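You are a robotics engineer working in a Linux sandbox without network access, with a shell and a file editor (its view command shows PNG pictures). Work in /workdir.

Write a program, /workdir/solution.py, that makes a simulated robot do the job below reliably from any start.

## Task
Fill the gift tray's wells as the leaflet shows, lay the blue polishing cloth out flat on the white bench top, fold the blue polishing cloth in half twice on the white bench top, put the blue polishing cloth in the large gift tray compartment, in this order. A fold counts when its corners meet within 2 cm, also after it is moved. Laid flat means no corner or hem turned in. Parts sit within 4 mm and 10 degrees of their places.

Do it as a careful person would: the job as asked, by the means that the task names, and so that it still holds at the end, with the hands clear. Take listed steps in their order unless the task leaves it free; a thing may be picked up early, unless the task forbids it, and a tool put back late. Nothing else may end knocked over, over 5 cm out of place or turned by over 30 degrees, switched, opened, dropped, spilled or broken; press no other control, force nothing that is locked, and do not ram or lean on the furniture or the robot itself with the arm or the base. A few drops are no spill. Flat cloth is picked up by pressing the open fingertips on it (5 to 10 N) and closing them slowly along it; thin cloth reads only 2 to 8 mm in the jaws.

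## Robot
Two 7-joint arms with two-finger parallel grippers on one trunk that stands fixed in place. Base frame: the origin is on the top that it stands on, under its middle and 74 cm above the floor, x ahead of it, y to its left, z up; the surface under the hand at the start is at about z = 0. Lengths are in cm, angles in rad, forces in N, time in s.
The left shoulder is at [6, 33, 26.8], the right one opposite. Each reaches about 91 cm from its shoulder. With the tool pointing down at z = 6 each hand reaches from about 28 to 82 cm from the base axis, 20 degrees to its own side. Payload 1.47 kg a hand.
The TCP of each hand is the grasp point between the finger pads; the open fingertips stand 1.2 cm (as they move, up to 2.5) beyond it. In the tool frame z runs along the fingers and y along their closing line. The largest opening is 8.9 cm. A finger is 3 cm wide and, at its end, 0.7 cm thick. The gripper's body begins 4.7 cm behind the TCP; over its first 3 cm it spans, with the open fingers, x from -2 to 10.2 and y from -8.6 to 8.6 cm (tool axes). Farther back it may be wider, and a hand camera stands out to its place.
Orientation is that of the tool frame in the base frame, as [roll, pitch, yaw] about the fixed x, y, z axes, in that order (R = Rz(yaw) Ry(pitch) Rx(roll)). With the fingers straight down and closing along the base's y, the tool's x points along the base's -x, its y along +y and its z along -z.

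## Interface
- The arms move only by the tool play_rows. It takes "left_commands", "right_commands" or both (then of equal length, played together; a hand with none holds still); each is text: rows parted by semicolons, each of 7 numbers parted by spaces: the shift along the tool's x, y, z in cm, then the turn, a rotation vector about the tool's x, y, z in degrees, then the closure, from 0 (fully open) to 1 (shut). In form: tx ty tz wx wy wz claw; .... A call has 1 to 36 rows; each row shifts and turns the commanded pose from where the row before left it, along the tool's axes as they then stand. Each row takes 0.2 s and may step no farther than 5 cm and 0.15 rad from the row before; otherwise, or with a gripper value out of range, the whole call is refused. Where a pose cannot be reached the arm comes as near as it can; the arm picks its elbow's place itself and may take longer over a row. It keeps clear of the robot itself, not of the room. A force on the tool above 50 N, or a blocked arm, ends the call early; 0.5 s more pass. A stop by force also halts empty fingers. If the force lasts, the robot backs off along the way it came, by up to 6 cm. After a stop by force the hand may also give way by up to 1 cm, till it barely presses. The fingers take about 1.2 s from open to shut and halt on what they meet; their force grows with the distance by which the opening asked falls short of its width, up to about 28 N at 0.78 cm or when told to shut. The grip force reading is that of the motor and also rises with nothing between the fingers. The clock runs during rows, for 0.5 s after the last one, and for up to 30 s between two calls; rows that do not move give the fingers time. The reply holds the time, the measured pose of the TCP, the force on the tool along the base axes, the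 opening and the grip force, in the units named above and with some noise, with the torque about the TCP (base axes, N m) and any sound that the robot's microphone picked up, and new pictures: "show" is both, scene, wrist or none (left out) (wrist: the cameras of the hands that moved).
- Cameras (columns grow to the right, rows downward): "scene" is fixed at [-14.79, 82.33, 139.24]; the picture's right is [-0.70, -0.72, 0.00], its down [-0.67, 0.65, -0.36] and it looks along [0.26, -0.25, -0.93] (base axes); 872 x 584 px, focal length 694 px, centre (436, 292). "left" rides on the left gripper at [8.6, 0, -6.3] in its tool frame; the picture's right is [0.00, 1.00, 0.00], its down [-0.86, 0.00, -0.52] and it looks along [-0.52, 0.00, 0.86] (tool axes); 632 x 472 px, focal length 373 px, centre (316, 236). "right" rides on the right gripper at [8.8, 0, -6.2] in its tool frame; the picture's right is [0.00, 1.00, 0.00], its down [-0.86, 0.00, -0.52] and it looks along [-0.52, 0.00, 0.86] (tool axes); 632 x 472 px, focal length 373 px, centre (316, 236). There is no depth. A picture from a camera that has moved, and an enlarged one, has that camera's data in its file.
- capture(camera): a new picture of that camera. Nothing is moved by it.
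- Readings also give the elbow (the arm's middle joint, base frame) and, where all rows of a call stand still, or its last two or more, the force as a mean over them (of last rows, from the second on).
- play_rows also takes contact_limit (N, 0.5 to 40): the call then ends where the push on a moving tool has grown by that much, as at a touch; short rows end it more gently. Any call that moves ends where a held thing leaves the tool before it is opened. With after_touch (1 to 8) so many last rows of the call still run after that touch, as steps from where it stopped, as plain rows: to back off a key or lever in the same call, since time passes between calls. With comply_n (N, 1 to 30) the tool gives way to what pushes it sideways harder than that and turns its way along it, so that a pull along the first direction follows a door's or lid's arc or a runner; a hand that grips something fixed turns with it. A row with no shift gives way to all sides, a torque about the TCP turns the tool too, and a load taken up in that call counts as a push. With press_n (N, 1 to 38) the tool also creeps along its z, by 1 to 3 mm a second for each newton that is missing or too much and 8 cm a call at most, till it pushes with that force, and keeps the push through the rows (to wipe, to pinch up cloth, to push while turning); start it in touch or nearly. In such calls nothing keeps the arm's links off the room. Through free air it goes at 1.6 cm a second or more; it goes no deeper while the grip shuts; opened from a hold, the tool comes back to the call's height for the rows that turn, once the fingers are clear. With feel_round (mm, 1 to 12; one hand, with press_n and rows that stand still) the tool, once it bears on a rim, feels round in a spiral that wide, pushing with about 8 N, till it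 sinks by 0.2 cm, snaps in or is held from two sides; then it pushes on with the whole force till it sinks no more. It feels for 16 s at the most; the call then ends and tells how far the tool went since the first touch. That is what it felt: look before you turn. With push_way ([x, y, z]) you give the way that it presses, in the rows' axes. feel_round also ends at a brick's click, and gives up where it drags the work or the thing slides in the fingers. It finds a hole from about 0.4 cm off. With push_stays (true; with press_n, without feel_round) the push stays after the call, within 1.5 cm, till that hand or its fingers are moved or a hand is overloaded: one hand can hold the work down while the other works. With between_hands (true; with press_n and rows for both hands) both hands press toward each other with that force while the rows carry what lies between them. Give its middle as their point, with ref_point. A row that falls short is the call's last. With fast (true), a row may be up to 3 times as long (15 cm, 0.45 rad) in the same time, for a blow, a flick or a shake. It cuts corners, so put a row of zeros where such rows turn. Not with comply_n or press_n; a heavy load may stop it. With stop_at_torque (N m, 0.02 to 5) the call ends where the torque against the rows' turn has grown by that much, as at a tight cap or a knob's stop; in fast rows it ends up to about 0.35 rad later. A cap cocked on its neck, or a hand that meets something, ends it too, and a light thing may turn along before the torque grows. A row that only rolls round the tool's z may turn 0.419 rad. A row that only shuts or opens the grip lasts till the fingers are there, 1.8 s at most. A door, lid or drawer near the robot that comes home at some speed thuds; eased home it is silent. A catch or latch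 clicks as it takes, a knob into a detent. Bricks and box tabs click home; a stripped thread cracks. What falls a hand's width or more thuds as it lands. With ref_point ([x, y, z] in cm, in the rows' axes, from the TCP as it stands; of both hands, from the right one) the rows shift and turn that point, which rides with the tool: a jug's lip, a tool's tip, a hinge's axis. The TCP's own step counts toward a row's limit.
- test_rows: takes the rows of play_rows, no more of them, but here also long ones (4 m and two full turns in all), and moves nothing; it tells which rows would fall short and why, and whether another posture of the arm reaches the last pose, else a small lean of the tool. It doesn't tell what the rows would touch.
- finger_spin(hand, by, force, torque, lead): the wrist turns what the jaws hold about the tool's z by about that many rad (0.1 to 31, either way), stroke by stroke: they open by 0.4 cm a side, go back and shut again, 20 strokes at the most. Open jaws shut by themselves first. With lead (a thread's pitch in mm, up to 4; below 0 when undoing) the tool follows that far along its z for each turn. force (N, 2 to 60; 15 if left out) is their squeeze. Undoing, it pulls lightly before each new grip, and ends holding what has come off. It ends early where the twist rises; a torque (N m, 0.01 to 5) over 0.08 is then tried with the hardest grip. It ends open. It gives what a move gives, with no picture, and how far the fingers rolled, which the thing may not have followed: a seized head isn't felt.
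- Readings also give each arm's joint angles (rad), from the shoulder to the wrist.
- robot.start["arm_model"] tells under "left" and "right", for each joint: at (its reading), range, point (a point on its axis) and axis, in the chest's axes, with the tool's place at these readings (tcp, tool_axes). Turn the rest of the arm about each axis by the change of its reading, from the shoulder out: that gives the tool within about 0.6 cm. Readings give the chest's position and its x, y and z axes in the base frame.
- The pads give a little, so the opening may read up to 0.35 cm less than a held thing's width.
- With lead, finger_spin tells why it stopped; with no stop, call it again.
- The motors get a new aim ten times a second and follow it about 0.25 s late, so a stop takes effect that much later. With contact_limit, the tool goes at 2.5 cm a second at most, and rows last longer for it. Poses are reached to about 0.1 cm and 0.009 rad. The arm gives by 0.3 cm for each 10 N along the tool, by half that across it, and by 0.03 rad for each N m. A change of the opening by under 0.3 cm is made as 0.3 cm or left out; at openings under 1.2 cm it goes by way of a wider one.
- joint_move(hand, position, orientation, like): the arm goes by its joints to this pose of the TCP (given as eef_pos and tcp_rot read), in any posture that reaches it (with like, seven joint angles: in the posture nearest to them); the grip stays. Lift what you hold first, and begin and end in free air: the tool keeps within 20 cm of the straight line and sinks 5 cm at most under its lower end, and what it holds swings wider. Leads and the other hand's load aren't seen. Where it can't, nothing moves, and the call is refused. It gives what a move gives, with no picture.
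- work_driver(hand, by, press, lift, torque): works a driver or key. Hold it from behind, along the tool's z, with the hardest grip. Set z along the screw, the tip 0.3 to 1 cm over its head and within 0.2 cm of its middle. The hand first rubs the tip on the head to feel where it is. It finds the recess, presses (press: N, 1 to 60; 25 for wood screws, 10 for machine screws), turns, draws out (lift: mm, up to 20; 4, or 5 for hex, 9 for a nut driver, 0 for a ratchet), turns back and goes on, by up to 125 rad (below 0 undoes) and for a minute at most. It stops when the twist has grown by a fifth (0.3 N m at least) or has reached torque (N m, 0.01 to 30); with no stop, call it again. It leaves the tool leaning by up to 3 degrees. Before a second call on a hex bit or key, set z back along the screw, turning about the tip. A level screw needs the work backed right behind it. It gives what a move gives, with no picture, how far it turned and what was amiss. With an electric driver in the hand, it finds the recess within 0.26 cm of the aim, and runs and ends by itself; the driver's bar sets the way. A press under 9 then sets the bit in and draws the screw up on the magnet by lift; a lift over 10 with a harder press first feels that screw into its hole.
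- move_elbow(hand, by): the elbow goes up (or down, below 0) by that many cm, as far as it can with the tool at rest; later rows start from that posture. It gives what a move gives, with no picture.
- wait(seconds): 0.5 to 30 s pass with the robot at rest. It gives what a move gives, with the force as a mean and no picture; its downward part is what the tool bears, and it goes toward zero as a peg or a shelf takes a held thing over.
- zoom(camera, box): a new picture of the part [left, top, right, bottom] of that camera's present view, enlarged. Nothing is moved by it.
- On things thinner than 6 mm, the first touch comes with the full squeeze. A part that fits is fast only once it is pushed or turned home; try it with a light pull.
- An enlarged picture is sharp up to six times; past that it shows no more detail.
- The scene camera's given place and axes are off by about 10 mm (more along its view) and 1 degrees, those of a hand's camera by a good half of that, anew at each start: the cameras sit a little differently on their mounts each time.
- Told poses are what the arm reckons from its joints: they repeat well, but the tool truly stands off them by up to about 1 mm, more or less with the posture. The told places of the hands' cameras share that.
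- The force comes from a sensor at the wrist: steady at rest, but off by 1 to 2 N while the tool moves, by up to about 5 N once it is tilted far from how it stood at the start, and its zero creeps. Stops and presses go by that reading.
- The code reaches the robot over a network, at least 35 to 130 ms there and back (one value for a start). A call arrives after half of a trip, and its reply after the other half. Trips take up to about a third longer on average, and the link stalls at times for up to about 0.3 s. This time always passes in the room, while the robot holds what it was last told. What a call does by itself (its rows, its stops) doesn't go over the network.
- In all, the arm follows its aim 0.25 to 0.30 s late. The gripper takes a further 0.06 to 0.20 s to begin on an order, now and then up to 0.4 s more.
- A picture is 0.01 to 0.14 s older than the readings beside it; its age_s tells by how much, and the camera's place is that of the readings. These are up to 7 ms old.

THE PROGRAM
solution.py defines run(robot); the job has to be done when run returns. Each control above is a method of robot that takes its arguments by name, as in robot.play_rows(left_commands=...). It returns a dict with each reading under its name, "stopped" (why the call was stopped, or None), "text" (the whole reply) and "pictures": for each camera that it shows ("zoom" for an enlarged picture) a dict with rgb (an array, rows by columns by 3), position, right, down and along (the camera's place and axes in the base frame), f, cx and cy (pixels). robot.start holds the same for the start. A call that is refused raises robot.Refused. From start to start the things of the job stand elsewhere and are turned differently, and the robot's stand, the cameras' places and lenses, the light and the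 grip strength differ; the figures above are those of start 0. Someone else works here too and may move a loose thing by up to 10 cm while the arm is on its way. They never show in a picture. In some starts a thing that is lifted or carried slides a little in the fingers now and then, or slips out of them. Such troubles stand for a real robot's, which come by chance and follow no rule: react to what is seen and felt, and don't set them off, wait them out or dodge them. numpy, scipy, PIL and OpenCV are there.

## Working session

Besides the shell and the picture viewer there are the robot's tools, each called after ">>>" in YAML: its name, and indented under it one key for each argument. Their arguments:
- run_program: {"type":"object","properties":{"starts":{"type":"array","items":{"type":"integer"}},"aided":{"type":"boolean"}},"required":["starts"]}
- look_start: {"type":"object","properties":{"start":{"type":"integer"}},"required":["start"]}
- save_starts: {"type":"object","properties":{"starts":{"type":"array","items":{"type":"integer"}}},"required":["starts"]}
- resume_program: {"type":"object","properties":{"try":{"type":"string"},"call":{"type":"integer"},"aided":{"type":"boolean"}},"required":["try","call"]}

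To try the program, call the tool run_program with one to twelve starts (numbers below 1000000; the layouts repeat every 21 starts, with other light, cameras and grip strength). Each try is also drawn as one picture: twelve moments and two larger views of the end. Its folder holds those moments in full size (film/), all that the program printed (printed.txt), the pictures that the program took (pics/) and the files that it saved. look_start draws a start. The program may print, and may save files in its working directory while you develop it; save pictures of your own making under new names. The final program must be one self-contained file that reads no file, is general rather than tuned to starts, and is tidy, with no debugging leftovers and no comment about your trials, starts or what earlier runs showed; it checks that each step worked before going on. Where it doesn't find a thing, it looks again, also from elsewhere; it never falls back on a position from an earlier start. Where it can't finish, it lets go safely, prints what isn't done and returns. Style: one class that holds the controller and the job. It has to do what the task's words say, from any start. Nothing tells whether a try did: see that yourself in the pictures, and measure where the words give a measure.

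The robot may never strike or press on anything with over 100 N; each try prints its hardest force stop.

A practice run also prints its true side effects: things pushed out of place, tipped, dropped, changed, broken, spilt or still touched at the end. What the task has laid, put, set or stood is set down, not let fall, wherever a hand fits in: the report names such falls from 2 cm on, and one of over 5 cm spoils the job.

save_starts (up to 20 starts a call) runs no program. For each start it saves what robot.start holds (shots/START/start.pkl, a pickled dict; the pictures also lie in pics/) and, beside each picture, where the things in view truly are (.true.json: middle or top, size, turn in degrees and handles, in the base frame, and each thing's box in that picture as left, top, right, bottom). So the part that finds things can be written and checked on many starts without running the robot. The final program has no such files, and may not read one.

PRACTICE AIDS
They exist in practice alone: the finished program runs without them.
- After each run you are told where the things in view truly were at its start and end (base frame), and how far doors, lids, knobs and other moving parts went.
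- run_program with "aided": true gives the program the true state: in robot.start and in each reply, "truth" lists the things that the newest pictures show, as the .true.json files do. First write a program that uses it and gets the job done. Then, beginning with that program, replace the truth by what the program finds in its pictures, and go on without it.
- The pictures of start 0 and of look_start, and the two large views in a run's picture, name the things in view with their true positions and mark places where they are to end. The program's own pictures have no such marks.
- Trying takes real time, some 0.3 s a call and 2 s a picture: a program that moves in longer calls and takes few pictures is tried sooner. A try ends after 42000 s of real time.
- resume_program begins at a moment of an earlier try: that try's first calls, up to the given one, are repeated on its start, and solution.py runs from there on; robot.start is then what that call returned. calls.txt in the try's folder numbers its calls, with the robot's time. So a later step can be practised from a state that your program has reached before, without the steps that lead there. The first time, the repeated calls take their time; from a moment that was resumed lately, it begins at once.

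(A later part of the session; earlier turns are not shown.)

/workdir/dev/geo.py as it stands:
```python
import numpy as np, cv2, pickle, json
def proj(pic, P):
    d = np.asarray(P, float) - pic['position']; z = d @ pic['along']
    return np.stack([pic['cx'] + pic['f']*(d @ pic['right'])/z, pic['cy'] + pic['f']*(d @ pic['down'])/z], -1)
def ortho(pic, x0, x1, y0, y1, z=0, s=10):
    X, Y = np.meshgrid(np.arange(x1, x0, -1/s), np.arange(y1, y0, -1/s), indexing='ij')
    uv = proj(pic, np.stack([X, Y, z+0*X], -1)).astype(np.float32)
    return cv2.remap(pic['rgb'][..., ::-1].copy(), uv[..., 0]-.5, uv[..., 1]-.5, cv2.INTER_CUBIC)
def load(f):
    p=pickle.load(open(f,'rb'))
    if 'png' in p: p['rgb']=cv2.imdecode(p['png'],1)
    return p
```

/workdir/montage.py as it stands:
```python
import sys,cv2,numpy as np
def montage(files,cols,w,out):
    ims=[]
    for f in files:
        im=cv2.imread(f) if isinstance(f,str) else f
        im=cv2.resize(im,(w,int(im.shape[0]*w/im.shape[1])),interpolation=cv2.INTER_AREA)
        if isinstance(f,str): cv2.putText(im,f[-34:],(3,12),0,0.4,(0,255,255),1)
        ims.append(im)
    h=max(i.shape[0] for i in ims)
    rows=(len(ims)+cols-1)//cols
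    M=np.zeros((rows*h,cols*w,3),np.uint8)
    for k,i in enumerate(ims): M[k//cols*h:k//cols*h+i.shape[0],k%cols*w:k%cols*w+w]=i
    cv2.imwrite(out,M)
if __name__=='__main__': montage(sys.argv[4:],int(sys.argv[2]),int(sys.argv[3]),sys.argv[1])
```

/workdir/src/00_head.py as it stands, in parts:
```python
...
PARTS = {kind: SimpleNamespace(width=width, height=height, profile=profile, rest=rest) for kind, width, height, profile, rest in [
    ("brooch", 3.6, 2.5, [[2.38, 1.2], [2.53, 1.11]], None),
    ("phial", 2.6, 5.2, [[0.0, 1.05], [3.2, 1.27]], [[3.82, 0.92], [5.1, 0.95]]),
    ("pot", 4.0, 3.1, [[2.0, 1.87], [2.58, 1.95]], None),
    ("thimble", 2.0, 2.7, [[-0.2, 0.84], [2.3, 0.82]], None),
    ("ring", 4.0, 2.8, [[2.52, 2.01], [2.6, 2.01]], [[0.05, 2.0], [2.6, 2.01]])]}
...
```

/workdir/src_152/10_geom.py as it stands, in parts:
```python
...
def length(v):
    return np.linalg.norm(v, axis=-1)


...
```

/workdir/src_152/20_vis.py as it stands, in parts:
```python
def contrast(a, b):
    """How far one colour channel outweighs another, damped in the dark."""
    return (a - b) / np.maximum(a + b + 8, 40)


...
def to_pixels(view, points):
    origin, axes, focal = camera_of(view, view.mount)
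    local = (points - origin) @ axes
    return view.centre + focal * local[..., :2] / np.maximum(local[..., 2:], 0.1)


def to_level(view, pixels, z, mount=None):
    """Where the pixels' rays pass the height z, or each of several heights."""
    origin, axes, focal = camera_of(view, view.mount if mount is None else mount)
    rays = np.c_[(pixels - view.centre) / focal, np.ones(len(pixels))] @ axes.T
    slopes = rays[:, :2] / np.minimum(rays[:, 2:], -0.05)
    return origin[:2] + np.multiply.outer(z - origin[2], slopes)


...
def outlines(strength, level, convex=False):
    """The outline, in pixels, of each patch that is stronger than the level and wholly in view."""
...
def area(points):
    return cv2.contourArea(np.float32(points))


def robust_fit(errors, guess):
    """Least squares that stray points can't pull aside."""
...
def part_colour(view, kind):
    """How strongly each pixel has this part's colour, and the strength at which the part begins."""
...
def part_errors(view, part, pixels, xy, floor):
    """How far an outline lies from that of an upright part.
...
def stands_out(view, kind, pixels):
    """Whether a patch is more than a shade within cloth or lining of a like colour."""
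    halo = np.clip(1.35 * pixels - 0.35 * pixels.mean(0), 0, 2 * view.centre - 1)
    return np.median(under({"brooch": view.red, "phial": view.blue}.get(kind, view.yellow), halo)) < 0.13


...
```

```bash
cd /workdir; cat src/60_cloth.py
```

```text
    # ------------------------------------------------------------------ handling cloth

    def see_cloth(self, hand=LEFT, whole=True, first=()):
        """The cloth's shape, from as many views as it takes to see some or the whole of it."""
        known, cloth = 0, None
        self.go_home(hand)
        for view in self.look_from(hand, np.array([*first, *LOOKOUTS[hand]], float)):
            cells, places = cloth_cells(view)
            known = np.where(known == 0, np.sign(cells), known)
            mask = largest_patch(cv2.morphologyEx(np.uint8(known > 0), cv2.MORPH_OPEN, np.ones((3, 3))))
            unseen = (cv2.dilate(mask, np.ones((9, 9))) > 0) & cv2.erode(np.uint8(known == 0), np.ones((3, 3)))
            cloth = shape_of(mask, places) if mask.sum() > 3000 else None
            if cloth and not (whole and unseen.any()):
                break
        self.go_home(hand)
        if cloth is None:
            raise RuntimeError("the cloth wasn't found")
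        return cloth

    def tips(self, hand):
        """The hand's pose, with the place of its shut fingertips for that of the TCP."""
        pose = self.pose(hand)
        return np.r_[pose[:3] + fingertip(0.2) * axes_of(pose)[:, 2], pose[3:]]

    def steer(self, hands, waypoints, step=2.5, opening=None):
        """Lead the fingertips through waypoints (one per hand in each), turning and leaning the wrists as the room demands."""
        def rated(tips):
            poses = [[tip_pose(tip, max(tip[2], 0.1 + 0.025 * length(tip[4:])), tip[3], tip[4:], opening or self.width(hand))
                      for hand, tip in zip(hands, pair)] for pair in tips]
            paths = dict(zip(hands, self.steps([np.array([*map(self.pose, hands)]), *np.array(poses)], step).swapaxes(0, 1)))
            margins = self.margins(paths, opening)
            cost = (np.maximum(0.4 - margins, 0) ** 2).sum() + 0.01 * abs(tips - waypoints).sum()
            return SimpleNamespace(tips=tips, paths=paths, cost=cost, least=margins.min())

        best = rated(np.array(waypoints))
        for _ in range(400):
            if best.least > 0:
                break
            tips = best.tips.copy()
            tips[self.random.integers(len(tips)), self.random.integers(len(hands)), 3:] += self.random.normal(0, [2, 4, 4])
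            best = min(best, rated(tips), key=lambda option: option.cost)
        if best.least < -0.8:
            raise RuntimeError("no room to move the cloth")
        self.follow(best.paths, opening)

    def touch_down(self, tips, yaws, depth, opening, stroke, hover=4.5):
        """Set the fingertips on tips of the cloth, the inner finger this deep in, with room for an inward stroke."""
        ways = {}
        for hand, tip in tips.items():
            inward = toward(tip.inward)
            xy = tip.xy + (depth - opening / 2) * inward
            lows = [self.unwound(hand, tip_pose(xy, 0.9, tip.inward + turn, width=opening)) for turn in (-90, 90, -100, -110, -70)]
            plans = [[tip_pose(xy, hover, low[3], low[4:] + lean, opening), low, shifted(low, stroke * inward, -0.7)]
                     for low in lows for lean in [(0, 0), (-12, 0), (-22, 4), (9, -5)]]
            costs = [abs(wrap(low[3] - yaws[hand])) / 30 + abs(wrap(low[3] - tip.inward, 90)) / 10 for _, low, _ in plans]
            ways[hand] = self.best_way(hand, plans, opening, costs=np.array(costs), least=-0.7)[:2]
            self.travel(hand, ways[hand][0], opening)
        self.play({hand: np.linspace(*way, int(1.6 * hover))[1:] for hand, way in ways.items()}, contact_limit=4)
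        self.play({hand: np.linspace(way[1], shifted(way[1], z=-1.5), 6) for hand, way in ways.items()}, contact_limit=3)

    def pinch(self, spots, opening, sweep):
        """Press on the bench and close the fingers slowly, moving inward by this share of what they close."""
        openings = np.r_[[opening] * 3, np.arange(opening, 1.1, -0.4), 0, 0, 0]
        sweeps = sweep * (opening - np.r_[opening, openings[:-1]])
        self.play({hand: [shifted(self.pose(hand), by * toward(spot.inward)) for by in sweeps] for hand, spot in spots.items()},
                  openings, press_n=8)
        return self.holds_cloth(spots)

    def bite(self, tips, yaws, depth=3.3, hover=4.5):
        """Pinch up the very edge of the cloth: the outer finger sweeps it against the inner.

        Tells whether all hands hold some; if not, all let go again.
        """
        opening = depth + 1.3
        self.touch_down(tips, yaws, depth, opening, opening / 2, hover)
        if self.pinch(tips, opening, 0.5):
            return True
        self.lay_edge({hand: tip.inward + 180 for hand, tip in tips.items()})
        return False

    def holds_cloth(self, hands):
        return min(map(self.width, hands)) > 0.08

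    def lift_off(self, hands):
        """Raise the fingers, leaning the wrists homeward and so away from the sill."""
        starts = {hand: self.tips(hand) for hand in hands}
        self.steer(hands, [[pose_at(start, max(z, start[2]), start[3], start[4:] + lean * unit(HOME[hand][:2] - start[:2]))
                            for hand, start in starts.items()] for z, lean in [(1.5, 0), (2.5, 10), (5.0, 18)]])

    def lay_edge(self, outwards):
        """Let go of the tips and nudge them over outward, then stroke out the crease that the pinch has left."""
        starts = {hand: self.tips(hand) for hand in outwards}
        self.play({hand: [self.pose(hand)] * 2 for hand in outwards}, 4.0)
        self.steer(outwards, [[pose_at(starts[hand][:2] + out * toward(way), z, starts[hand][3]) for hand, way in outwards.items()]
                              for out, z in [(2.5, 1.3), (2.5, 2.0), (-1.5, 2.0)]], 0.8)
        with suppress(RuntimeError):
            self.stroke({hand: SimpleNamespace(xy=starts[hand][:2] + 3.8 * toward(way), inward=way + 180) for hand, way in outwards.items()})
        self.lift_off(outwards)

    def stroke(self, tips, depth=6.0):
        """Hold the cloth down with the inner finger while the outer one, opening, skims over the tip."""
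        openings = np.r_[[1.3] * 5, np.arange(1.3, depth + 0.5, 0.4), [depth + 0.5] * 3]
        asides, paths = np.array([0, 3, -3, 6, -6]), {}
        for hand, tip in tips.items():
            inward, yaw = toward(tip.inward), self.pose(hand)[3]
            ways = [[tip_pose(tip.xy + (depth - opening / 2) * inward, z, yaw + wrap(tip.inward + 90 - yaw, 180),
                              turned([np.degrees(0.25 / (opening + 0.7)), aside], tip.inward), opening)
                     for z, opening in [(1.6, 1.3), (0.75, 1.3), *((0.35, opening) for opening in openings)]] for aside in asides]
            paths[hand] = self.best_way(hand, ways, 4.0, costs=0.5 * abs(asides), least=-0.7)
        self.follow({hand: [*np.linspace(self.pose(hand), path[0], 6), *np.linspace(*path[:2], 4)] for hand, path in paths.items()}, 1.3)
        self.play({hand: path[2:] for hand, path in paths.items()}, openings, press_n=4)

    def release(self, hands):
        self.play({hand: [self.pose(hand)] for hand in hands}, 4.5)
        self.lift_off(hands)

    # ------------------------------------------------------------------ spreading the cloth

    @staticmethod
    def abreast(along, z, apart, yaws, splay=0.0, back=0.0):
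        """Fingertip poses side by side in the lane, with yaws counted from it and the wrists leaning apart and back."""
        middle = min(0.0, 12 - apart / 2) * (along > 0)
        return [pose_at(in_lane(along, middle + side * apart / 2), z, LANE[2] + yaw, turned([-back, side * splay], LANE[2]))
                for side, yaw in zip(SIDE.values(), yaws)]

    def hands_apart(self):
        return length(self.tips(LEFT)[:3] - self.tips(RIGHT)[:3])

    def hang(self, yaws, most):
        """Lift the cloth over the near end of the lane and draw it taut, this far at most. Gives its width there."""
        apart = np.clip(self.hands_apart() - 3, 17.0, 20.0)
        lift = [[raised(self.tips(hand), 3.0) for hand in SIDE], self.abreast(-7, 14, apart, yaws, 20)]
        self.steer(SIDE, lift * (self.tips(LEFT)[2] < 14).item() + [self.abreast(-16, 29, apart, yaws, 30)])
        for hand in SIDE:
            if self.twist(hand) > 0.9:
                self.call(self.robot.move_elbow, hand=hand, by=30)
        way, gains = toward(LANE[2] + 90), np.arange(0.0, (most - apart) / 2, 0.2)
        taut = self.play({hand: [shifted(self.pose(hand), SIDE[hand] * gain * way) for gain in gains] for hand in SIDE}, contact_limit=2.0)
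        if not self.holds_cloth(SIDE):
            raise RuntimeError("the cloth slipped out of the fingers")
        return self.hands_apart() - 1.0 * taut

    def take_tip(self, cloth):
        """Pinch up a tip of the cloth that stands far out and is easy to reach."""
        tips = [tip_of(cloth, cloth.outline @ toward(angle)) for angle in range(0, 360, 30)]
        tips.sort(key=lambda tip: max(0, abs(length(tip.xy - SHOULDER[LEFT][:2]) - 33) - 9) - length(tip.xy - cloth.middle) + self.random.normal())
        depth = 3.3
        for tip in tips:
            with suppress(RuntimeError):
                if depth > 5.0 or self.bite({LEFT: tip}, {LEFT: -120}, depth, 7.5):
                    return
                depth += 0.8

    def take_from_tray(self):
        """Pinch up the cloth where it covers the compartment's middle, and lift it clear."""
        above = tip_pose(self.on_tray(COMPARTMENT), 6.0, -90, width=5.0)
        self.travel(LEFT, above, 5.0)
        self.lower(LEFT, above[2] - 5.6, 4, 0.3)
        self.pinch({LEFT: SimpleNamespace(inward=0.0)}, 5.0, 0.0)
        self.move(LEFT, raised(above, 33))

    def draw_out(self, cloth):
        """Let the cloth hang from one point and lay it out lengthwise, so that a corner trails behind."""
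        self.travel(RIGHT, PARKED)
        if length(cloth.points - self.on_tray(COMPARTMENT)).min() < 0.5:
            self.take_from_tray()
        else:
            self.take_tip(cloth)
        if self.opening[LEFT] > 0 or not self.holds_cloth([LEFT]):
            raise RuntimeError("the cloth couldn't be pinched")
        yaw = LANE[2] - 70
        self.steer([LEFT], [[shifted(self.tips(LEFT), z=9)], [pose_at((31, 37), 42, yaw)], [pose_at((30, 6), 42, yaw)]], 3.5)
        self.steer([LEFT], [[pose_at(xy, z, yaw)] for xy, z in [((30, 9), 36), ((32, 42), 4), ((32.5, 48), 1)]])

    def take_trailing_corner(self, hand, yaw, depths, reach):
        for depth in depths:
            cloth = self.see_cloth(hand, whole=False)
            if self.bite({hand: tip_of(cloth, reach(cloth.outline))}, {hand: yaw}, depth, 6.0):
                return
        raise RuntimeError("a corner of the cloth couldn't be pinched")

    def lay_by_hem(self, hanging=(-90, -90), landing=(-45, -135)):
        """With two neighbouring corners in hand, let the cloth hang and lay it down the lane."""
        apart = self.hang(hanging, 26.0)
        way = [(-14, 26, 0, 30), (-9, 22, 0, 30), (0, 12, 0.25, 25), (7, 5, 0.7, 12), (10.8, 2, 1, 0)]
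        self.steer(SIDE, [self.abreast(along, z, apart - share, np.add(hanging, share * np.subtract(landing, hanging)), splay)
                          for along, z, share, splay in way])
        self.lay_edge({hand: LANE[2] + yaw + 90 for hand, yaw in zip(SIDE, landing)})

    def open_out(self, cloth):
        """Find two neighbouring corners by letting the cloth hang, and lay it out from them.

        Hung from any point, its lowest point is a corner; hung from both, it is a neighbour of that corner.
        """
        self.draw_out(cloth)
        self.take_trailing_corner(RIGHT, -10, (3.5, 4.2, 4.9), lambda outline: length(outline - self.tips(LEFT)[:2]))
        yaws = (-70, -160)
        apart = self.hang(yaws, 29.0)
        self.steer(SIDE, [self.abreast(along, z, apart, yaws, splay, back)
                          for along, z, splay, back in [(-15, 20, 25, 0), (1, 7, 10, 10), (14, 1, 0, 20)]])
        self.release([LEFT])
        self.take_trailing_corner(LEFT, LANE[2] - 90, (3.3, 3.8, 4.4), lambda outline: -outline @ toward(LANE[2]))
        self.lay_by_hem((-90, -215), (-45, -235))

    def stand_back(self):
        """Lay any cloth that is held down the lane, and go home."""
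        holding = [hand for hand in SIDE if self.opening[hand] == 0]
        if any(self.tips(hand)[2] > 4 for hand in holding):
            ends = dict(zip(SIDE, self.abreast(9, 2, np.clip(self.hands_apart() - 2, 17, 24), (-70, -130))))
            self.steer(holding, [[ends[hand] for hand in holding]])
        if holding:
            self.release(holding)
        low = [hand for hand in SIDE if self.tips(hand)[2] < 3.0]
        if low:
            self.lift_off(low)
        for hand in (RIGHT, LEFT):
            self.go_home(hand)

    def lay_again(self, cloth):
        """Take the two near corners, which trailed last time, and lay the cloth out from them."""
        corners = {hand: corner_flaw(cloth, tip.inward + 180, 1.5) for hand, tip in zip(SIDE, corners_of(cloth)[:1:-1])}
        if self.bite(corners, {hand: LANE[2] - 90 - 45 * SIDE[hand] for hand in SIDE}):
            self.lay_by_hem()

    @contextmanager
    def hand_at(self, hand, flaw):
        """Bring a hand in low from the middle of the lane, so as to pass under the sill, and take it back the same way."""
        self.go_home(OTHER[hand])
        if self.twist(hand) > 0.7:
            self.go_home(hand)
        hub, start, end = in_lane(-1.5), *(flaw.xy + inside * toward(flaw.inward) for inside in (7.7, 3.0))
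        stops = [(xy, z, lean_to_reach(xy) * (hand == LEFT)) for xy, z in [(hub, 4), (hub, 2), (start, 1), (end, 0)]]
        yaws = [self.unwound(hand, pose_at(start, 0, flaw.inward + turn))[3] for turn in (-90, 90)]
        above = self.best_way(hand, [[tip_pose(xy, z, yaw, lean) for xy, z, lean in stops] for yaw in yaws], 1.3)[0]
        self.travel(hand, above, 1.3)
        way = [[pose_at(hub, 2.4, above[3])], [pose_at(start, 2.0, above[3], stops[2][2])]]
        self.steer([hand], way)
        try:
            yield
        finally:
            self.steer([hand], [*way[::-1], [pose_at(hub, 5.0, above[3], 18 * unit(HOME[hand][:2] - hub))]], opening=1.3)

    def stroke_out(self, hand, flaw):
        """Unroll a flap that lies on top of the cloth, or as much of it as the fingers span."""
        self.stroke({hand: SimpleNamespace(xy=flaw.xy + max(0, 2 * flaw.lack - 6.6) * toward(flaw.inward), inward=flaw.inward)}, 8.3)
        self.steer([hand], [[raised(self.tips(hand), 2.9)]])

    def smooth_hems(self, cloth):
        """Stroke each turned-in hem of the opened cloth for as long as that helps. Gives its new shape."""
        for turn in (0, 90, -90):
            before = np.inf
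            while cloth.area > 0.8 * CLOTH_SIDE ** 2:
                flaws = hem_flaws(cloth, turn)
                lack = sum(flaw.lack for flaw in flaws)
                if not 0 < lack < 0.75 * before:
                    break
                for flaw in flaws:
                    hand = RIGHT if max(flaw.xy + 4 * toward(flaw.inward)) < 30 else LEFT
                    with suppress(RuntimeError), self.hand_at(hand, flaw):
                        self.stroke_out(hand, flaw)
                self.stand_back()
                before, cloth = lack, self.see_cloth()
        return cloth

    def along_diagonal(self, corner, places, opening=None):
        """Lead the left fingertips, closing along a corner's diagonal, through places of [depth, height] on it."""
        yaw = self.pose(LEFT)[3] + wrap(corner.inward + 90 - self.pose(LEFT)[3], 180)
        spots = [(corner.xy + depth * toward(corner.inward), z) for depth, z in places]
        self.steer([LEFT], [[pose_at(xy, z, yaw, lean_to_reach(xy))] for xy, z in spots], 1.2, opening)

    def see_corner(self, corner):
        """Look at a corner from close by: across its tip for what it lacks, and from farther in for the tip's height."""
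        sights = []
        for depth in (3.0, 0.4):
            self.along_diagonal(corner, [(corner.lack + depth, 2.3)] * 2, 7.5)
            view = self.look(LEFT)
            cells, places = top_view(view, view.blue * view.clear, self.pose(LEFT)[:2], 7, 0.0, 0.05)
            mask = largest_patch(cv2.morphologyEx(np.uint8(cells > 0.15), cv2.MORPH_OPEN, np.ones((3, 3))))
            if not mask.any():
                raise RuntimeError("the cloth's corner wasn't where it had been seen")
            seen = corner_flaw(shape_of(mask, places), corner.inward + 180)
            sights.append([seen.xy @ toward(seen.inward) + seen.lack, view.origin[:2] @ toward(seen.inward)])
        parallax, baseline = np.diff(sights, axis=0)[0]
        seen.height = view.origin[2] * parallax / max(parallax - baseline, 1.0)
        return seen

    def uncurl(self, corner):
        """Take a raised tip by its faces and turn it over like a page, which bends its crease the other way."""
        depth = np.interp(corner.lack, [1.1, 2.0], [0.3, 1.6])
        self.along_diagonal(corner, [(depth, 2.3)] * 4 + [(depth, 0.6)], 3.4)
        openings = np.r_[np.arange(3.4, 1.1, -0.4), 0, 0, 0]
        sweeps = 1.7 - np.r_[3.4, openings[:-1]] / 2
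        self.play({LEFT: [shifted(self.pose(LEFT), by * toward(corner.inward)) for by in sweeps]}, openings)
        if self.holds_cloth([LEFT]):
            self.along_diagonal(corner, [(3, 2), (10, 2.4), *[(11, 0.5)] * 3, (10, 2.4), (3, 2), (2.2, 1.6)])
        self.grip(LEFT, 3.4)
        self.along_diagonal(corner, [(2.2, 2.3)])

    def sharpen(self, corner, most, highest):
        """Stroke out a turned corner and uncurl a raised one. Tells whether its lack and height end within these bounds."""
        corner.height = 0.0
        with suppress(RuntimeError), self.hand_at(LEFT, corner):
            corner = self.see_corner(corner)
            for _ in range(3):
                before = corner.lack
                if corner.lack > (1.35 if corner.height > 0.75 else 0.85):
                    self.stroke_out(LEFT, corner)
                    corner = self.see_corner(corner)
                if corner.lack < 2.2 and corner.height > (0.75 if corner.lack > 0.95 else highest):
                    self.uncurl(corner)
                    corner = self.see_corner(corner)
                if corner.lack > before - 0.15:
                    break
        return corner.lack < most and corner.height < highest

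    def fold_reach(self, frame):
        """How far from the flat cloth's middle the left hand has room to pinch it for the fold; None if it has none."""
        for reach in np.arange(self.fold_grips[0], 10.0, -0.5):
            pinch = tip_pose(frame.middle + turned([0, reach], frame.heading), 0.2, frame.heading - 90)
            if self.margin({LEFT: [pinch, pinch]}, 4.0) > 0.2:
                return reach
        return None

    def lies_flat(self, cloth, limits):
        """Whether the cloth lies at its full size in the lane, with room to fold it and no skew that can't be smoothed out."""
        frame = frame_of(cloth)
        lack = max([frame.stray - 1.0, *(flaw.lack for turn in (0, 90, 180, 270) for flaw in hem_flaws(cloth, turn))])
        in_place = length(frame.middle - LANE[:2]) < 5.0 and self.fold_reach(frame) is not None
        square = limits.skew < frame.skew < 2.5 and np.ptp(frame.sides) < 2.1 and frame.blunt < limits.blunt
        return in_place and square and lack < limits.hem

    def finish_off(self, cloth, limits):
        """Put right the hems and corners of the opened cloth. Tells whether it then lies flat."""
        cloth = self.smooth_hems(cloth)
        left, right = corners_of(cloth)[:2]
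        corners = [corner_flaw(cloth, heading(left.xy - right.xy) + turn) for turn in (-45, -135, 45, 135)]
        return (all([self.sharpen(corner, limits.far, limits.far_rise) for corner in corners[:2]])
                and self.lies_flat(self.see_cloth(), limits)
                and all(self.sharpen(corner, limits.near, limits.near_rise) for corner in corners[2:]))

    def spread_cloth(self):
        """Work the cloth until it lies flat in the lane, and give its frame."""
        layings = 0
        for limits in self.flat_limits:
            self.stand_back()
            cloth = self.see_cloth()
            if cloth.area > 0.8 * CLOTH_SIDE ** 2:
                flat = self.finish_off(cloth, limits)
                self.stand_back()
                cloth = self.see_cloth()
                if flat and self.lies_flat(cloth, limits):
                    return frame_of(cloth)
            corners = corners_of(cloth)
            opened = cloth.area > 0.49 * CLOTH_SIDE ** 2 and length(corners[2].xy - corners[3].xy) > 18
            layings = layings + 1 if opened and layings < (9 if cloth.area > 0.9 * CLOTH_SIDE ** 2 else 3) else 0
            try:
                (self.lay_again if layings else self.open_out)(cloth)
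            except RuntimeError:
                layings *= 3
        raise RuntimeError("the cloth couldn't be laid flat")
```

```bash
cd /workdir; cat src/70_fold.py src/80_job.py; cat dev/stages.py; cat dev/seq.py
```

```text
    # ------------------------------------------------------------------ folding and stowing the cloth

    def square_up(self, frame):
        """Hold a skewed cloth and smooth it out along its shorter diagonal, too far since it springs back. Gives its new frame."""
        if frame.skew < 1.0:
            return frame
        way = unit(frame.corners[2] - frame.middle)
        tips = [pose_at(frame.middle + out * way, 0.4, frame.heading - 90, lean) for out, lean in [(-8.5, (0, 13)), (13.5, (-10, -6))]]
        outs = np.linspace(-0.3, 1, 20).clip(0) * 1.5 * frame.skew
        with suppress(RuntimeError):
            for hand, above in zip(SIDE, self.abreast(-2, 7, 26, (-90, -90), 12)):
                self.travel(hand, above, 1.3)
            self.steer(SIDE, [[raised(tip, 2.2) for tip in tips], tips], 1.2)
            self.play({hand: [shifted(self.pose(hand), (hand == RIGHT) * out * way) for out in outs] for hand in SIDE}, press_n=6)
        self.stand_back()
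        return frame_of(self.see_cloth())

    def fold_lengthwise(self, frame):
        """Pinch up the cloth along its middle so that it hangs double, and draw it down with its hems trailing."""
        way = heading([1, -1, -1, 1] @ frame.corners) - 90
        reaches = {LEFT: self.fold_reach(frame) or 10.0, RIGHT: -self.fold_grips[0]}
        apart = reaches[LEFT] - reaches[RIGHT]
        spots = {hand: SimpleNamespace(xy=frame.middle + turned([0.17, reach], way), inward=way) for hand, reach in reaches.items()}
        self.touch_down(spots, dict.fromkeys(SIDE, way - 90), 2.0, 4.0, 0.0)
        if not self.pinch(spots, 4.0, 0.0) or max(map(self.width, SIDE)) > 0.38:
            self.play({hand: [self.pose(hand)] * 14 for hand in SIDE}, np.linspace(0.0, 5.0, 14).clip(1.3, 4.4), press_n=8)
            self.fold_grips.reverse()
            raise RuntimeError("the cloth's middle couldn't be pinched into a single pleat")
        self.steer(SIDE, [[raised(self.tips(hand), 3.0) for hand in SIDE], self.abreast(4, 10, apart, (-90, -90), 5)], 1.8)
        arc = [(9.5, 14.5, 8, 14), (8.5, 13, 8, 13), (2.5, 12.5, 8, 10), (-2, 11, 8, 10), (-5.3, 7.7, 10, 15), (-8, 3.8, 15, 17), (-9.3, 1.2, 17, 20)]
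        self.steer(SIDE, [self.abreast(along, z, apart, (-90, -90), splay, back) for along, z, splay, back in arc], 1.5)
        self.slip_off(SIDE, -toward(LANE[2]), 1.0)

    def slide(self, *places):
        """Press on the folded cloth and slide it through places of [x, y, its heading]."""
        def pressing(x, y, turn):
            lean = np.interp(length([x, y] - SHOULDER[LEFT][:2]), [15, 28], [25, 0])
            return tip_pose((x, y), 0.3 + 1.5 * np.sin(np.radians(lean)), turn - 90, lean * toward(turn + 90), 5.0)

        flat = self.steps([pose_at(place, 0, place[2] - places[-1][2]) for place in [*places[:1] * 4, *places]], 2.0, 5.0)
        path = np.array([pressing(*pose[[0, 1, 3]]) for pose in flat])
        if self.margin({LEFT: path}, 5.0) < -0.7:
            raise RuntimeError("no room to slide the cloth")
        self.travel(LEFT, shifted(path[0], z=2.0), 5.0)
        self.lower(LEFT, path[0][2] - 0.6, 3, 0.25)
        self.play({LEFT: shifted(path, z=self.pose(LEFT)[2] - path[0][2])}, press_n=7)
        self.play({LEFT: [shifted(self.pose(LEFT), z=z) for z in (0.7, 1.5, 1.5, 1.5)]})
        self.lift_off([LEFT])

    def see_folded(self, folds, about, xy=None):
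        """The frame of the cloth, which should lie folded so many times, lengthwise along about this heading."""
        close = [pose_at(np.add(xy, [0, aside]), 32, -90, (0, lean)) for aside, lean in [(7, -10), (11, 0)] if xy is not None]
        frame = frame_of(self.see_cloth(first=close), about)
        if frame.stray > 2.5 or abs(frame.sides - CLOTH_SIDE / np.array([2, folds, 2, folds])).max() > 2.8:
            raise RuntimeError("the cloth isn't folded neatly")
        return frame

    def passage(self):
        """The y at which the folded cloth passes between the left arm's foot and the tray, to the bench's front edge."""
        foot = SHOULDER[LEFT][1] + 6.3
        return min(foot + 11.0, (foot + self.on_tray([[-16.25, -10.0], [-5.0, -10.0]])[:, 1].min()) / 2)

    def slide_to(self, frame, *places):
        """Slide the folded cloth, by the middle of its near square, through places till it is seen at the last. Gives its frame."""
        size, goal = frame.sides[1::2].mean(), places[-1]
        for tried in range(6):
            spot = np.r_[frame.corners[:2].mean(0) - (size - 7.2) * toward(frame.heading), frame.heading]
            if (abs(spot - goal) < np.array([0.5, 1.5, 5]) * (1 + tried / 4)).all():
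                return frame
            legs = places[:-1] if abs(spot[2] - goal[2]) > 45 else [goal]
            self.slide(spot, *legs)
            frame = self.see_folded(round(CLOTH_SIDE / size), goal[2], (legs[-1][0] + size / 2 - 4, goal[1]))
        raise RuntimeError("the cloth couldn't be slid to the edge")

    def take_overhang(self, xy, way, thickest):
        """Grip by its faces the cloth that overhangs this way, flat enough to clamp all its layers. Gives the place of the grip."""
        def beside(out, aside, z, lean):
            return tip_pose(xy + turned([out, -aside], way), z, way - 270, lean * toward(way))

        self.travel(LEFT, beside(6.8, 0, 8, 60), 6.0)
        for aside, z in [(0, 0.1), (-0.9, -0.6), (0.8, 0.7), (-1.8, 0.1), (-0.4, -0.9)]:
            self.move(LEFT, beside(6.8, aside, 1.0, 78))
            self.play({LEFT: self.steps([self.pose(LEFT), beside(0, aside, z, 78)], 1.0)}, contact_limit=4)
            self.grip(LEFT, 0.0, 6)
            self.grip(LEFT, 0.0, 2)
            if self.holds_cloth([LEFT]) and self.width(LEFT) < thickest:
                return self.tips(LEFT)[:2]
            self.grip(LEFT, 6.0)
        self.move(LEFT, beside(6.8, 0, 1.0, 78), beside(6.8, 0, 8, 60))
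        raise RuntimeError("the overhanging cloth couldn't be gripped")

    def fold_across(self, strip, tolerance):
        """Slide the doubled cloth's end over the bench's edge, take it there and lay it on the other end. Gives the new frame."""
        y = self.passage()
        frame = self.slide_to(strip, [31, 38, -85], [22, y - 6, -40], [17, y - 2, -15], [13, y, 0], [FRONT_EDGE_X + 4.2, y, 0])
        end = frame.corners[:2].mean(0) - strip.sides[1::2].mean() * toward(frame.heading)
        start = self.take_overhang((FRONT_EDGE_X - 0.7, end[1] + 2.3), 180, 0.6)
        aim = (frame.tips[0] + frame.corners[0]) / 2 + FOLD_ALLOWANCE
        change = aim + (start - [end[0] - 0.38, frame.tips[3, 1] + 0.2]) * [-1, 1] - start
        arc = [(0.06, 3.5, -60), (0.24, 8, -35), (0.5, 9.5, -5), (0.8, 7.3, 22), (1, 3.8, 40), (1, 1.6, 45)]
        self.steer([LEFT], [[pose_at(start + share * change, z, -90, (lean, 1.5 * z - 2))] for share, z, lean in arc], 1.8)
        self.slip_off([LEFT], toward(0), 1.0)
        self.pat(frame.corners[0] - [[1.8, 7.2], [1.8, 2.0]])
        self.travel(LEFT, pose_at(aim + [2.2, -3.3], 12, -90, (0, -8)), OPEN)
        tips = np.vstack([aim, stacked_tips(self.look(LEFT), aim - FOLD_ALLOWANCE)])
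        if length(tips - tips[:, None]).max() > tolerance:
            raise RuntimeError("the cloth's corners don't meet")
        return self.see_folded(2, 0, frame.middle + [9, 0])

    def slip_off(self, hands, out, rise):
        """Open the leaning hands a little, and draw their lower fingers out from under the cloth."""
        ways = []
        for pose in map(self.pose, hands):
            across = axes_of(pose)[:, 1]
            freed = pose + np.r_[0.9 * np.sign(across[2]) * across, 0, 0, 0]
            ways.append([pose, pose, freed, freed, shifted(freed, 3.2 * out, rise), shifted(freed, 4.2 * out, 5.5)])
        self.follow(dict(zip(hands, self.steps(np.swapaxes(ways, 0, 1), 0.7).swapaxes(0, 1))), 1.8)

    def pat(self, places):
        """Press the folded cloth's layers together at these places."""
        for xy in places:
            above = tip_pose(xy, 5.0, -90)
            self.travel(LEFT, above, 1.3)
            self.lower(LEFT, above[2] - 4.7, 3, 0.3)
            self.move(LEFT, above)

    def lay_in_tray(self, packet):
        """Take the folded cloth by its four corners, so that they stay together, and draw it down across the compartment."""
        y = min(self.passage() - 0.9, 48.0)
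        packet = self.slide_to(packet, [15, y + 0.6, 0], [21, y - 1, 0], [21, y - 1, 103], [15.5, y + 3.1, 107], [FRONT_EDGE_X + 4.9, y, 103])
        way = packet.heading + 45
        xy = packet.middle + toward(way) * (FRONT_EDGE_X - 1.3 - packet.middle[0]) / toward(way)[0]
        self.take_overhang(xy, way, 1.3)
        lift = [(2, 0, 5, 60), (7, 2, 11, 40), (10, 8, 16, 28), (11, 16, 22, 14)]
        self.move(LEFT, *(tip_pose(xy - back * toward(way) + [0, aside], z, way - 270, lean * toward(way - 1.5 * aside))
                          for back, aside, z, lean in lift), step=2.0)
        arc = [(-12, 22, 0), (-12, 18, 5), (-7.5, 15.8, 20), (-2.5, 12.3, 35), (2.6, 7, 45), (5.2, 3.2, 45), (6.6, 1.9, 45)]
        ways = [[tip_pose(self.on_tray(COMPARTMENT) + out * toward(way), z, way - 270, lean * toward(way)) for out, z, lean in arc]
                for way in self.tray[2] + np.array([135, 225])]
        above, *down = self.best_way(LEFT, ways, self.width(LEFT), in_tray=True)
        self.move(LEFT, above)
        self.move(LEFT, *down, step=1.5)
        self.slip_off([LEFT], unit(down[-1][4:]), 1.8)

    # ------------------------------------------------------------------ the job

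    def pack_cloth(self, tolerance):
        """One go at the cloth's three steps, each checked by eye."""
        self.done = 1
        frame = self.spread_cloth()
        self.done = 2
        with suppress(RuntimeError):
            self.fold_lengthwise(self.square_up(frame))
        self.stand_back()
        frame = self.fold_across(self.see_folded(1, LANE[2] - 90), tolerance)
        self.done = 3
        self.survey()
        self.lay_in_tray(frame)
        self.survey()
        frame = self.see_folded(2, self.tray[2], self.on_tray(COMPARTMENT))
        if length(frame.middle - self.on_tray(COMPARTMENT)) > 3.5:
            raise RuntimeError("the cloth doesn't lie within the compartment")
        self.done = 4

    def work(self):
        self.find_bearings()
        self.fill_wells()
        self.go_home(LEFT)
        self.clutter["cloth"] = []
        for tolerance in FOLD_TOLERANCES[:-1]:
            with suppress(RuntimeError):
                return self.pack_cloth(tolerance)
        self.pack_cloth(FOLD_TOLERANCES[-1])

    def give_up(self):
        """Set down whatever is held, and take the hands away."""
        if self.load[LEFT]:
            self.lower(LEFT, 2.0, 3, 0.3)
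            self.load[LEFT] = []
            self.grip(LEFT, self.width(LEFT) + 1.0)
        self.stand_back()

    def run(self):
        """Do the job; where it can't be finished, let go safely and tell what isn't done."""
        try:
            self.work()
        except Exception as trouble:
            print(f"Stopped, because {trouble}. Not done: {'; '.join(STEPS[self.done:])}.")
            with suppress(RuntimeError, self.robot.Refused):
                self.give_up()


def run(robot):
    GiftPacker(robot).run()
exec(open('/workdir/dev/off.py').read())
import json
def view(f):
    p=json.load(open(f)); rgb=cv2.imread(f[:-4]+'png')[...,::-1]
    im=cv2.GaussianBlur(rgb.astype(np.float32),(0,0),0.8); g=im.min(2); w=np.median(im[g>np.percentile(g,60)],0); r,_,b=(im*w.mean()/w).transpose(2,0,1)
    return SimpleNamespace(origin=np.array(p['position']),axes=np.array([p[k] for k in('right','down','along')]).T,focal=p['f'],centre=np.array([p['cx'],p['cy']]),mount=np.zeros(7),blue=contrast(b,r),clear=1,rgb=rgb)
tiles=[]
for d in sorted(glob.glob(f'/workdir/runs/{sys.argv[1]}')):
    fs=sorted(glob.glob(d+'/pics/*left.json'),key=lambda f:int(f.split('/')[-1].split('_')[0]))
    cams=np.array([P(*c)[:3]+axes_of(P(*c))@[8.6,0,-6.3] for c in LOOKOUTS[LEFT][:2]]); seq=[]
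    for f in fs:
        if length(np.array(json.load(open(f))['position'])-cams).min()>2: continue
        v=view(f); cells,places=cloth_cells(v)
        try: c=shape_of(largest_patch(cv2.morphologyEx(np.uint8(cells>0),cv2.MORPH_OPEN,np.ones((3,3)))),places); seq.append((f,c.area,frame_of(c))); seq[-1][2].b=length(c.outline-seq[-1][2].corners[:,None]).min(1)
        except Exception: pass
    strips=[i for i,(f,a,fr) in enumerate(seq) if i and seq[i-1][1]>740 and abs(np.sort(fr.sides)-[14.3,14.3,29,29]).max()<2.5 and fr.stray<2.5]
    print(d[-3:],'folds begun',len(strips)); fs=[x[0] for x in seq[:strips[-1]+1]]
    for f,a,fr in seq[strips[-1]-1:strips[-1]+1]:
        v=view(f); c=SimpleNamespace(area=a)
        print(d[-3:],f.split('/')[-1],len(fs),'area %.2f'%(c.area/28.7**2),fr.sides,'blunt',fr.b)
        m=np.arange(-17,17,34/320); pl=fr.middle+turned(np.dstack(np.meshgrid(m,-m)),LANE[2]-90)
        t=np.uint8(np.clip(1.3*sample(v,v.rgb[...,::-1],at_height(pl,0.3)),0,255)).copy(); cv2.putText(t,d[-3:],(140,14),0,0.5,(0,0,255),1); tiles.append(t if f==fs[-2] else t[70:250])
rows=[np.vstack([np.hstack(tiles[i:i+8:2]),np.hstack(tiles[i+1:i+8:2])]) for i in range(0,len(tiles),8)]
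cv2.imwrite('/workdir/tmp/a.png',np.vstack(rows))
exec(open('/workdir/dev/stages.py').read().split('tiles=[]')[0])
tiles=[]
for d in sys.argv[1:]:
    fs=sorted(glob.glob(f'/workdir/runs/{d}/pics/*left.json'),key=lambda f:int(f.split('/')[-1].split('_')[0])); last=-9
    cams=np.array([P(*c)[:3]+axes_of(P(*c))@[8.6,0,-6.3] for c in LOOKOUTS[LEFT][:2]])
    for f in fs:
        n=int(f.split('/')[-1].split('_')[0])
        if length(np.array(json.load(open(f))['position'])-cams).min()>2 or n<last+6: continue
        last=n; v=view(f); m=np.arange(-23,23,46/128); pl=LANE[:2]+turned(np.dstack(np.meshgrid(m,-m)),LANE[2]-90)
        t=np.uint8(np.clip(1.3*sample(v,v.rgb[...,::-1],at_height(pl,0.3)),0,255)).copy(); cv2.putText(t,str(n),(2,12),0,0.4,(0,0,255),1); tiles.append(t)
    while len(tiles)%12: tiles.append(tiles[0]*0)
cv2.imwrite('/workdir/tmp/a.png',np.vstack([np.hstack(tiles[i:i+12]) for i in range(0,len(tiles),12)]))
```

```bash
cd /workdir; cat dev/off.py; cat > dev/pot.py <<'E'
exec(open('/workdir/dev/off.py').read())
import json
def mkview(d,k,white=None):
    f=f'/workdir/runs/{d}/pics/{k}_left.json'
    p=json.load(open(f)); rgb=cv2.imread(f[:-4]+'png')[...,::-1]
    im=cv2.GaussianBlur(rgb.astype(np.float32),(0,0),0.8); grey=im.min(2)
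    if white is None: return np.median(im[grey>np.percentile(grey,60)],0)
    r,g,b=(im*white.mean()/white).transpose(2,0,1)
    return SimpleNamespace(origin=np.array(p['position']),axes=np.array([p[k] for k in('right','down','along')]).T,focal=p['f'],centre=np.array([p['cx'],p['cy']]),mount=np.zeros(7),red=contrast(r,g),yellow=contrast(g,b),blue=contrast(b,r),light=g/np.percentile(grey,85),clear=1,rgb=rgb)
if __name__=='__main__':
  d='152_start244'; w=mkview(d,'008'); t=[]
  for k in '091 111 123 127 130 134 137'.split():
    v=mkview(d,k,w); c,l=part_colour(v,'pot')
    for px in outlines(c,l,True):
        flat=to_level(v,px,2.2); xy=flat.mean(0); z=0.45*(k!='091')
        if not 0.12<area(flat)/16<2: continue
        fit=robust_fit(lambda p:part_errors(v,PARTS['pot'],px,p,z),xy)
        print(k,fit.x,area(flat)/16,stands_out(v,'pot',px),np.percentile(abs(fit.fun),75),np.median(fit.fun),0.13+0.001*length([*xy,2.2]-v.origin))
    u=to_pixels(v,np.r_[fit.x,2.5]).astype(int); s=np.s_[u[1]-80:u[1]+80,u[0]-80:u[0]+80]
    t.append(np.vstack([cv2.resize(x,(256,256)) for x in (v.rgb[s][...,::-1],np.dstack([np.uint8(np.clip(c[s]*400,0,255))]*3),np.dstack([np.uint8(c[s]>l)*255]*3))]))
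  cv2.imwrite('/workdir/tmp/a.png',np.hstack(t))
E
python3 dev/pot.py
```

```text
import glob, pickle, sys
src=''.join(open(f).read() for f in sorted(glob.glob('/workdir/src/[0-8]*.py')))
exec(compile(src,'src','exec'))
np.set_printoptions(precision=2, suppress=True, linewidth=200)
P = lambda *a: np.array((list(a)+[0, 0])[:6], float)
def offline(n=1):
    return GiftPacker(SimpleNamespace(start=pickle.load(open(f'/workdir/shots/{n}/start.pkl','rb'))))
sys.path[:0]=['/workdir/dev','/workdir']
from geo import load
from montage import montage
def vload(j, f):
    p = load(f); j.now.update(p['st']); v = j.view_of(p['cam'], p); v.truth = p['truth']; v.rgb = p['rgb']; v.file = f; v.p = p; return v
KIND = {'brooch mount':'brooch','polish phial':'phial','pill pot':'pot','thimble':'thimble','napkin ring':'ring'}
def restore(f):
    p = load(f); j = offline(); vars(j).update(p['job']); return j, vload(j, f)
def why(j, v, kind, floor=0.0):
    for px in outlines(v, *part_colour(v, kind), convex=kind!="phial"):
        flat = to_level(v, px, 2.2+floor); f = robust_fit(lambda x: part_errors(v, PARTS[kind], px, x, floor), flat.mean(0))
        print(v.file[-8:], kind, px.mean(0), f.x, 'area %.2f' % (area(flat)/PARTS[kind].width**2), stands_out(v, kind, px), 'err', np.percentile(abs(f.fun), [50, 75]), 'room %.1f' % j.room_distance(np.linspace([*flat.mean(0), 2.2+floor], v.origin, 30)).min())
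def show(v, kind, c, floor=0.0, size=110):
    q0 = np.round(to_pixels(v, np.r_[c, floor+2.0])); k = 330/size
    im = cv2.resize(cv2.getRectSubPix(v.rgb[..., ::-1].copy(), (size, size), tuple(q0-.5)), None, fx=k, fy=k, interpolation=cv2.INTER_CUBIC); im = (255*(im/255.)**0.7).astype(np.uint8)
    for px in outlines(v, *part_colour(v, kind), convex=kind!="phial"):
        for q in px: cv2.circle(im, tuple(((q-q0+size/2)*k).astype(int)), 1, (0, 255, 0))
    for z, r in PARTS[kind].profile:
        for q in to_pixels(v, at_height(c+r*toward(np.arange(0, 360, 8.)), floor+z)): cv2.circle(im, tuple(((q-q0+size/2)*k).astype(int)), 0, (255, 255, 0))
    return im
091 [43.24 38.16] 0.7581474489256834 True 0.09089348693301569 -0.07208222083740445 0.14405346605095826
111 [18.08 80.47] 0.9875963384929491 True 0.06815263833842128 0.02651836863329038 0.14564414325023636
123 [54.5  62.43] 0.1423072254951876 True 0.9448736572082779 -0.3512113858056254 0.1901530908125622
123 [37.32 73.12] 0.2244367588455134 True 1.1612625485319414 -0.4083673924218493 0.17646207439301934
123 [19.44 80.72] 0.8220646248614685 True 0.20525337988161174 -0.08195000394857566 0.17134972755925607
127 [17.88 80.93] 1.1335896244277137 True 0.11349907656274583 0.03690123804231127 0.1448246483397226
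130 [18.5  80.19] 0.9764089887044065 True 0.14857641922320997 -0.0018724789575323975 0.14985151522263962
134 [16.02 71.3 ] 0.19486852735531102 True 0.8402121543811649 -0.058264929950440525 0.1539734242439718
134 [23.02 70.76] 0.1900059254835469 True 0.7921603853407886 -0.059177284747246595 0.15494338358068852
134 [36.79 71.97] 0.3023552837494208 True 1.2533049077317169 -0.5324015051766642 0.16047727063055822
134 [19.26 80.66] 0.9234150365364258 True 0.03309711020589168 0.00425051559007239 0.14922105797581037
137 [36.52 73.39] 0.2926356762081923 True 1.294762607433988 -0.5372031791076497 0.1620154571011871
137 [18.68 81.41] 0.9687649645652527 True 0.0583510540602179 0.026503510491741933 0.14863350251510818
```

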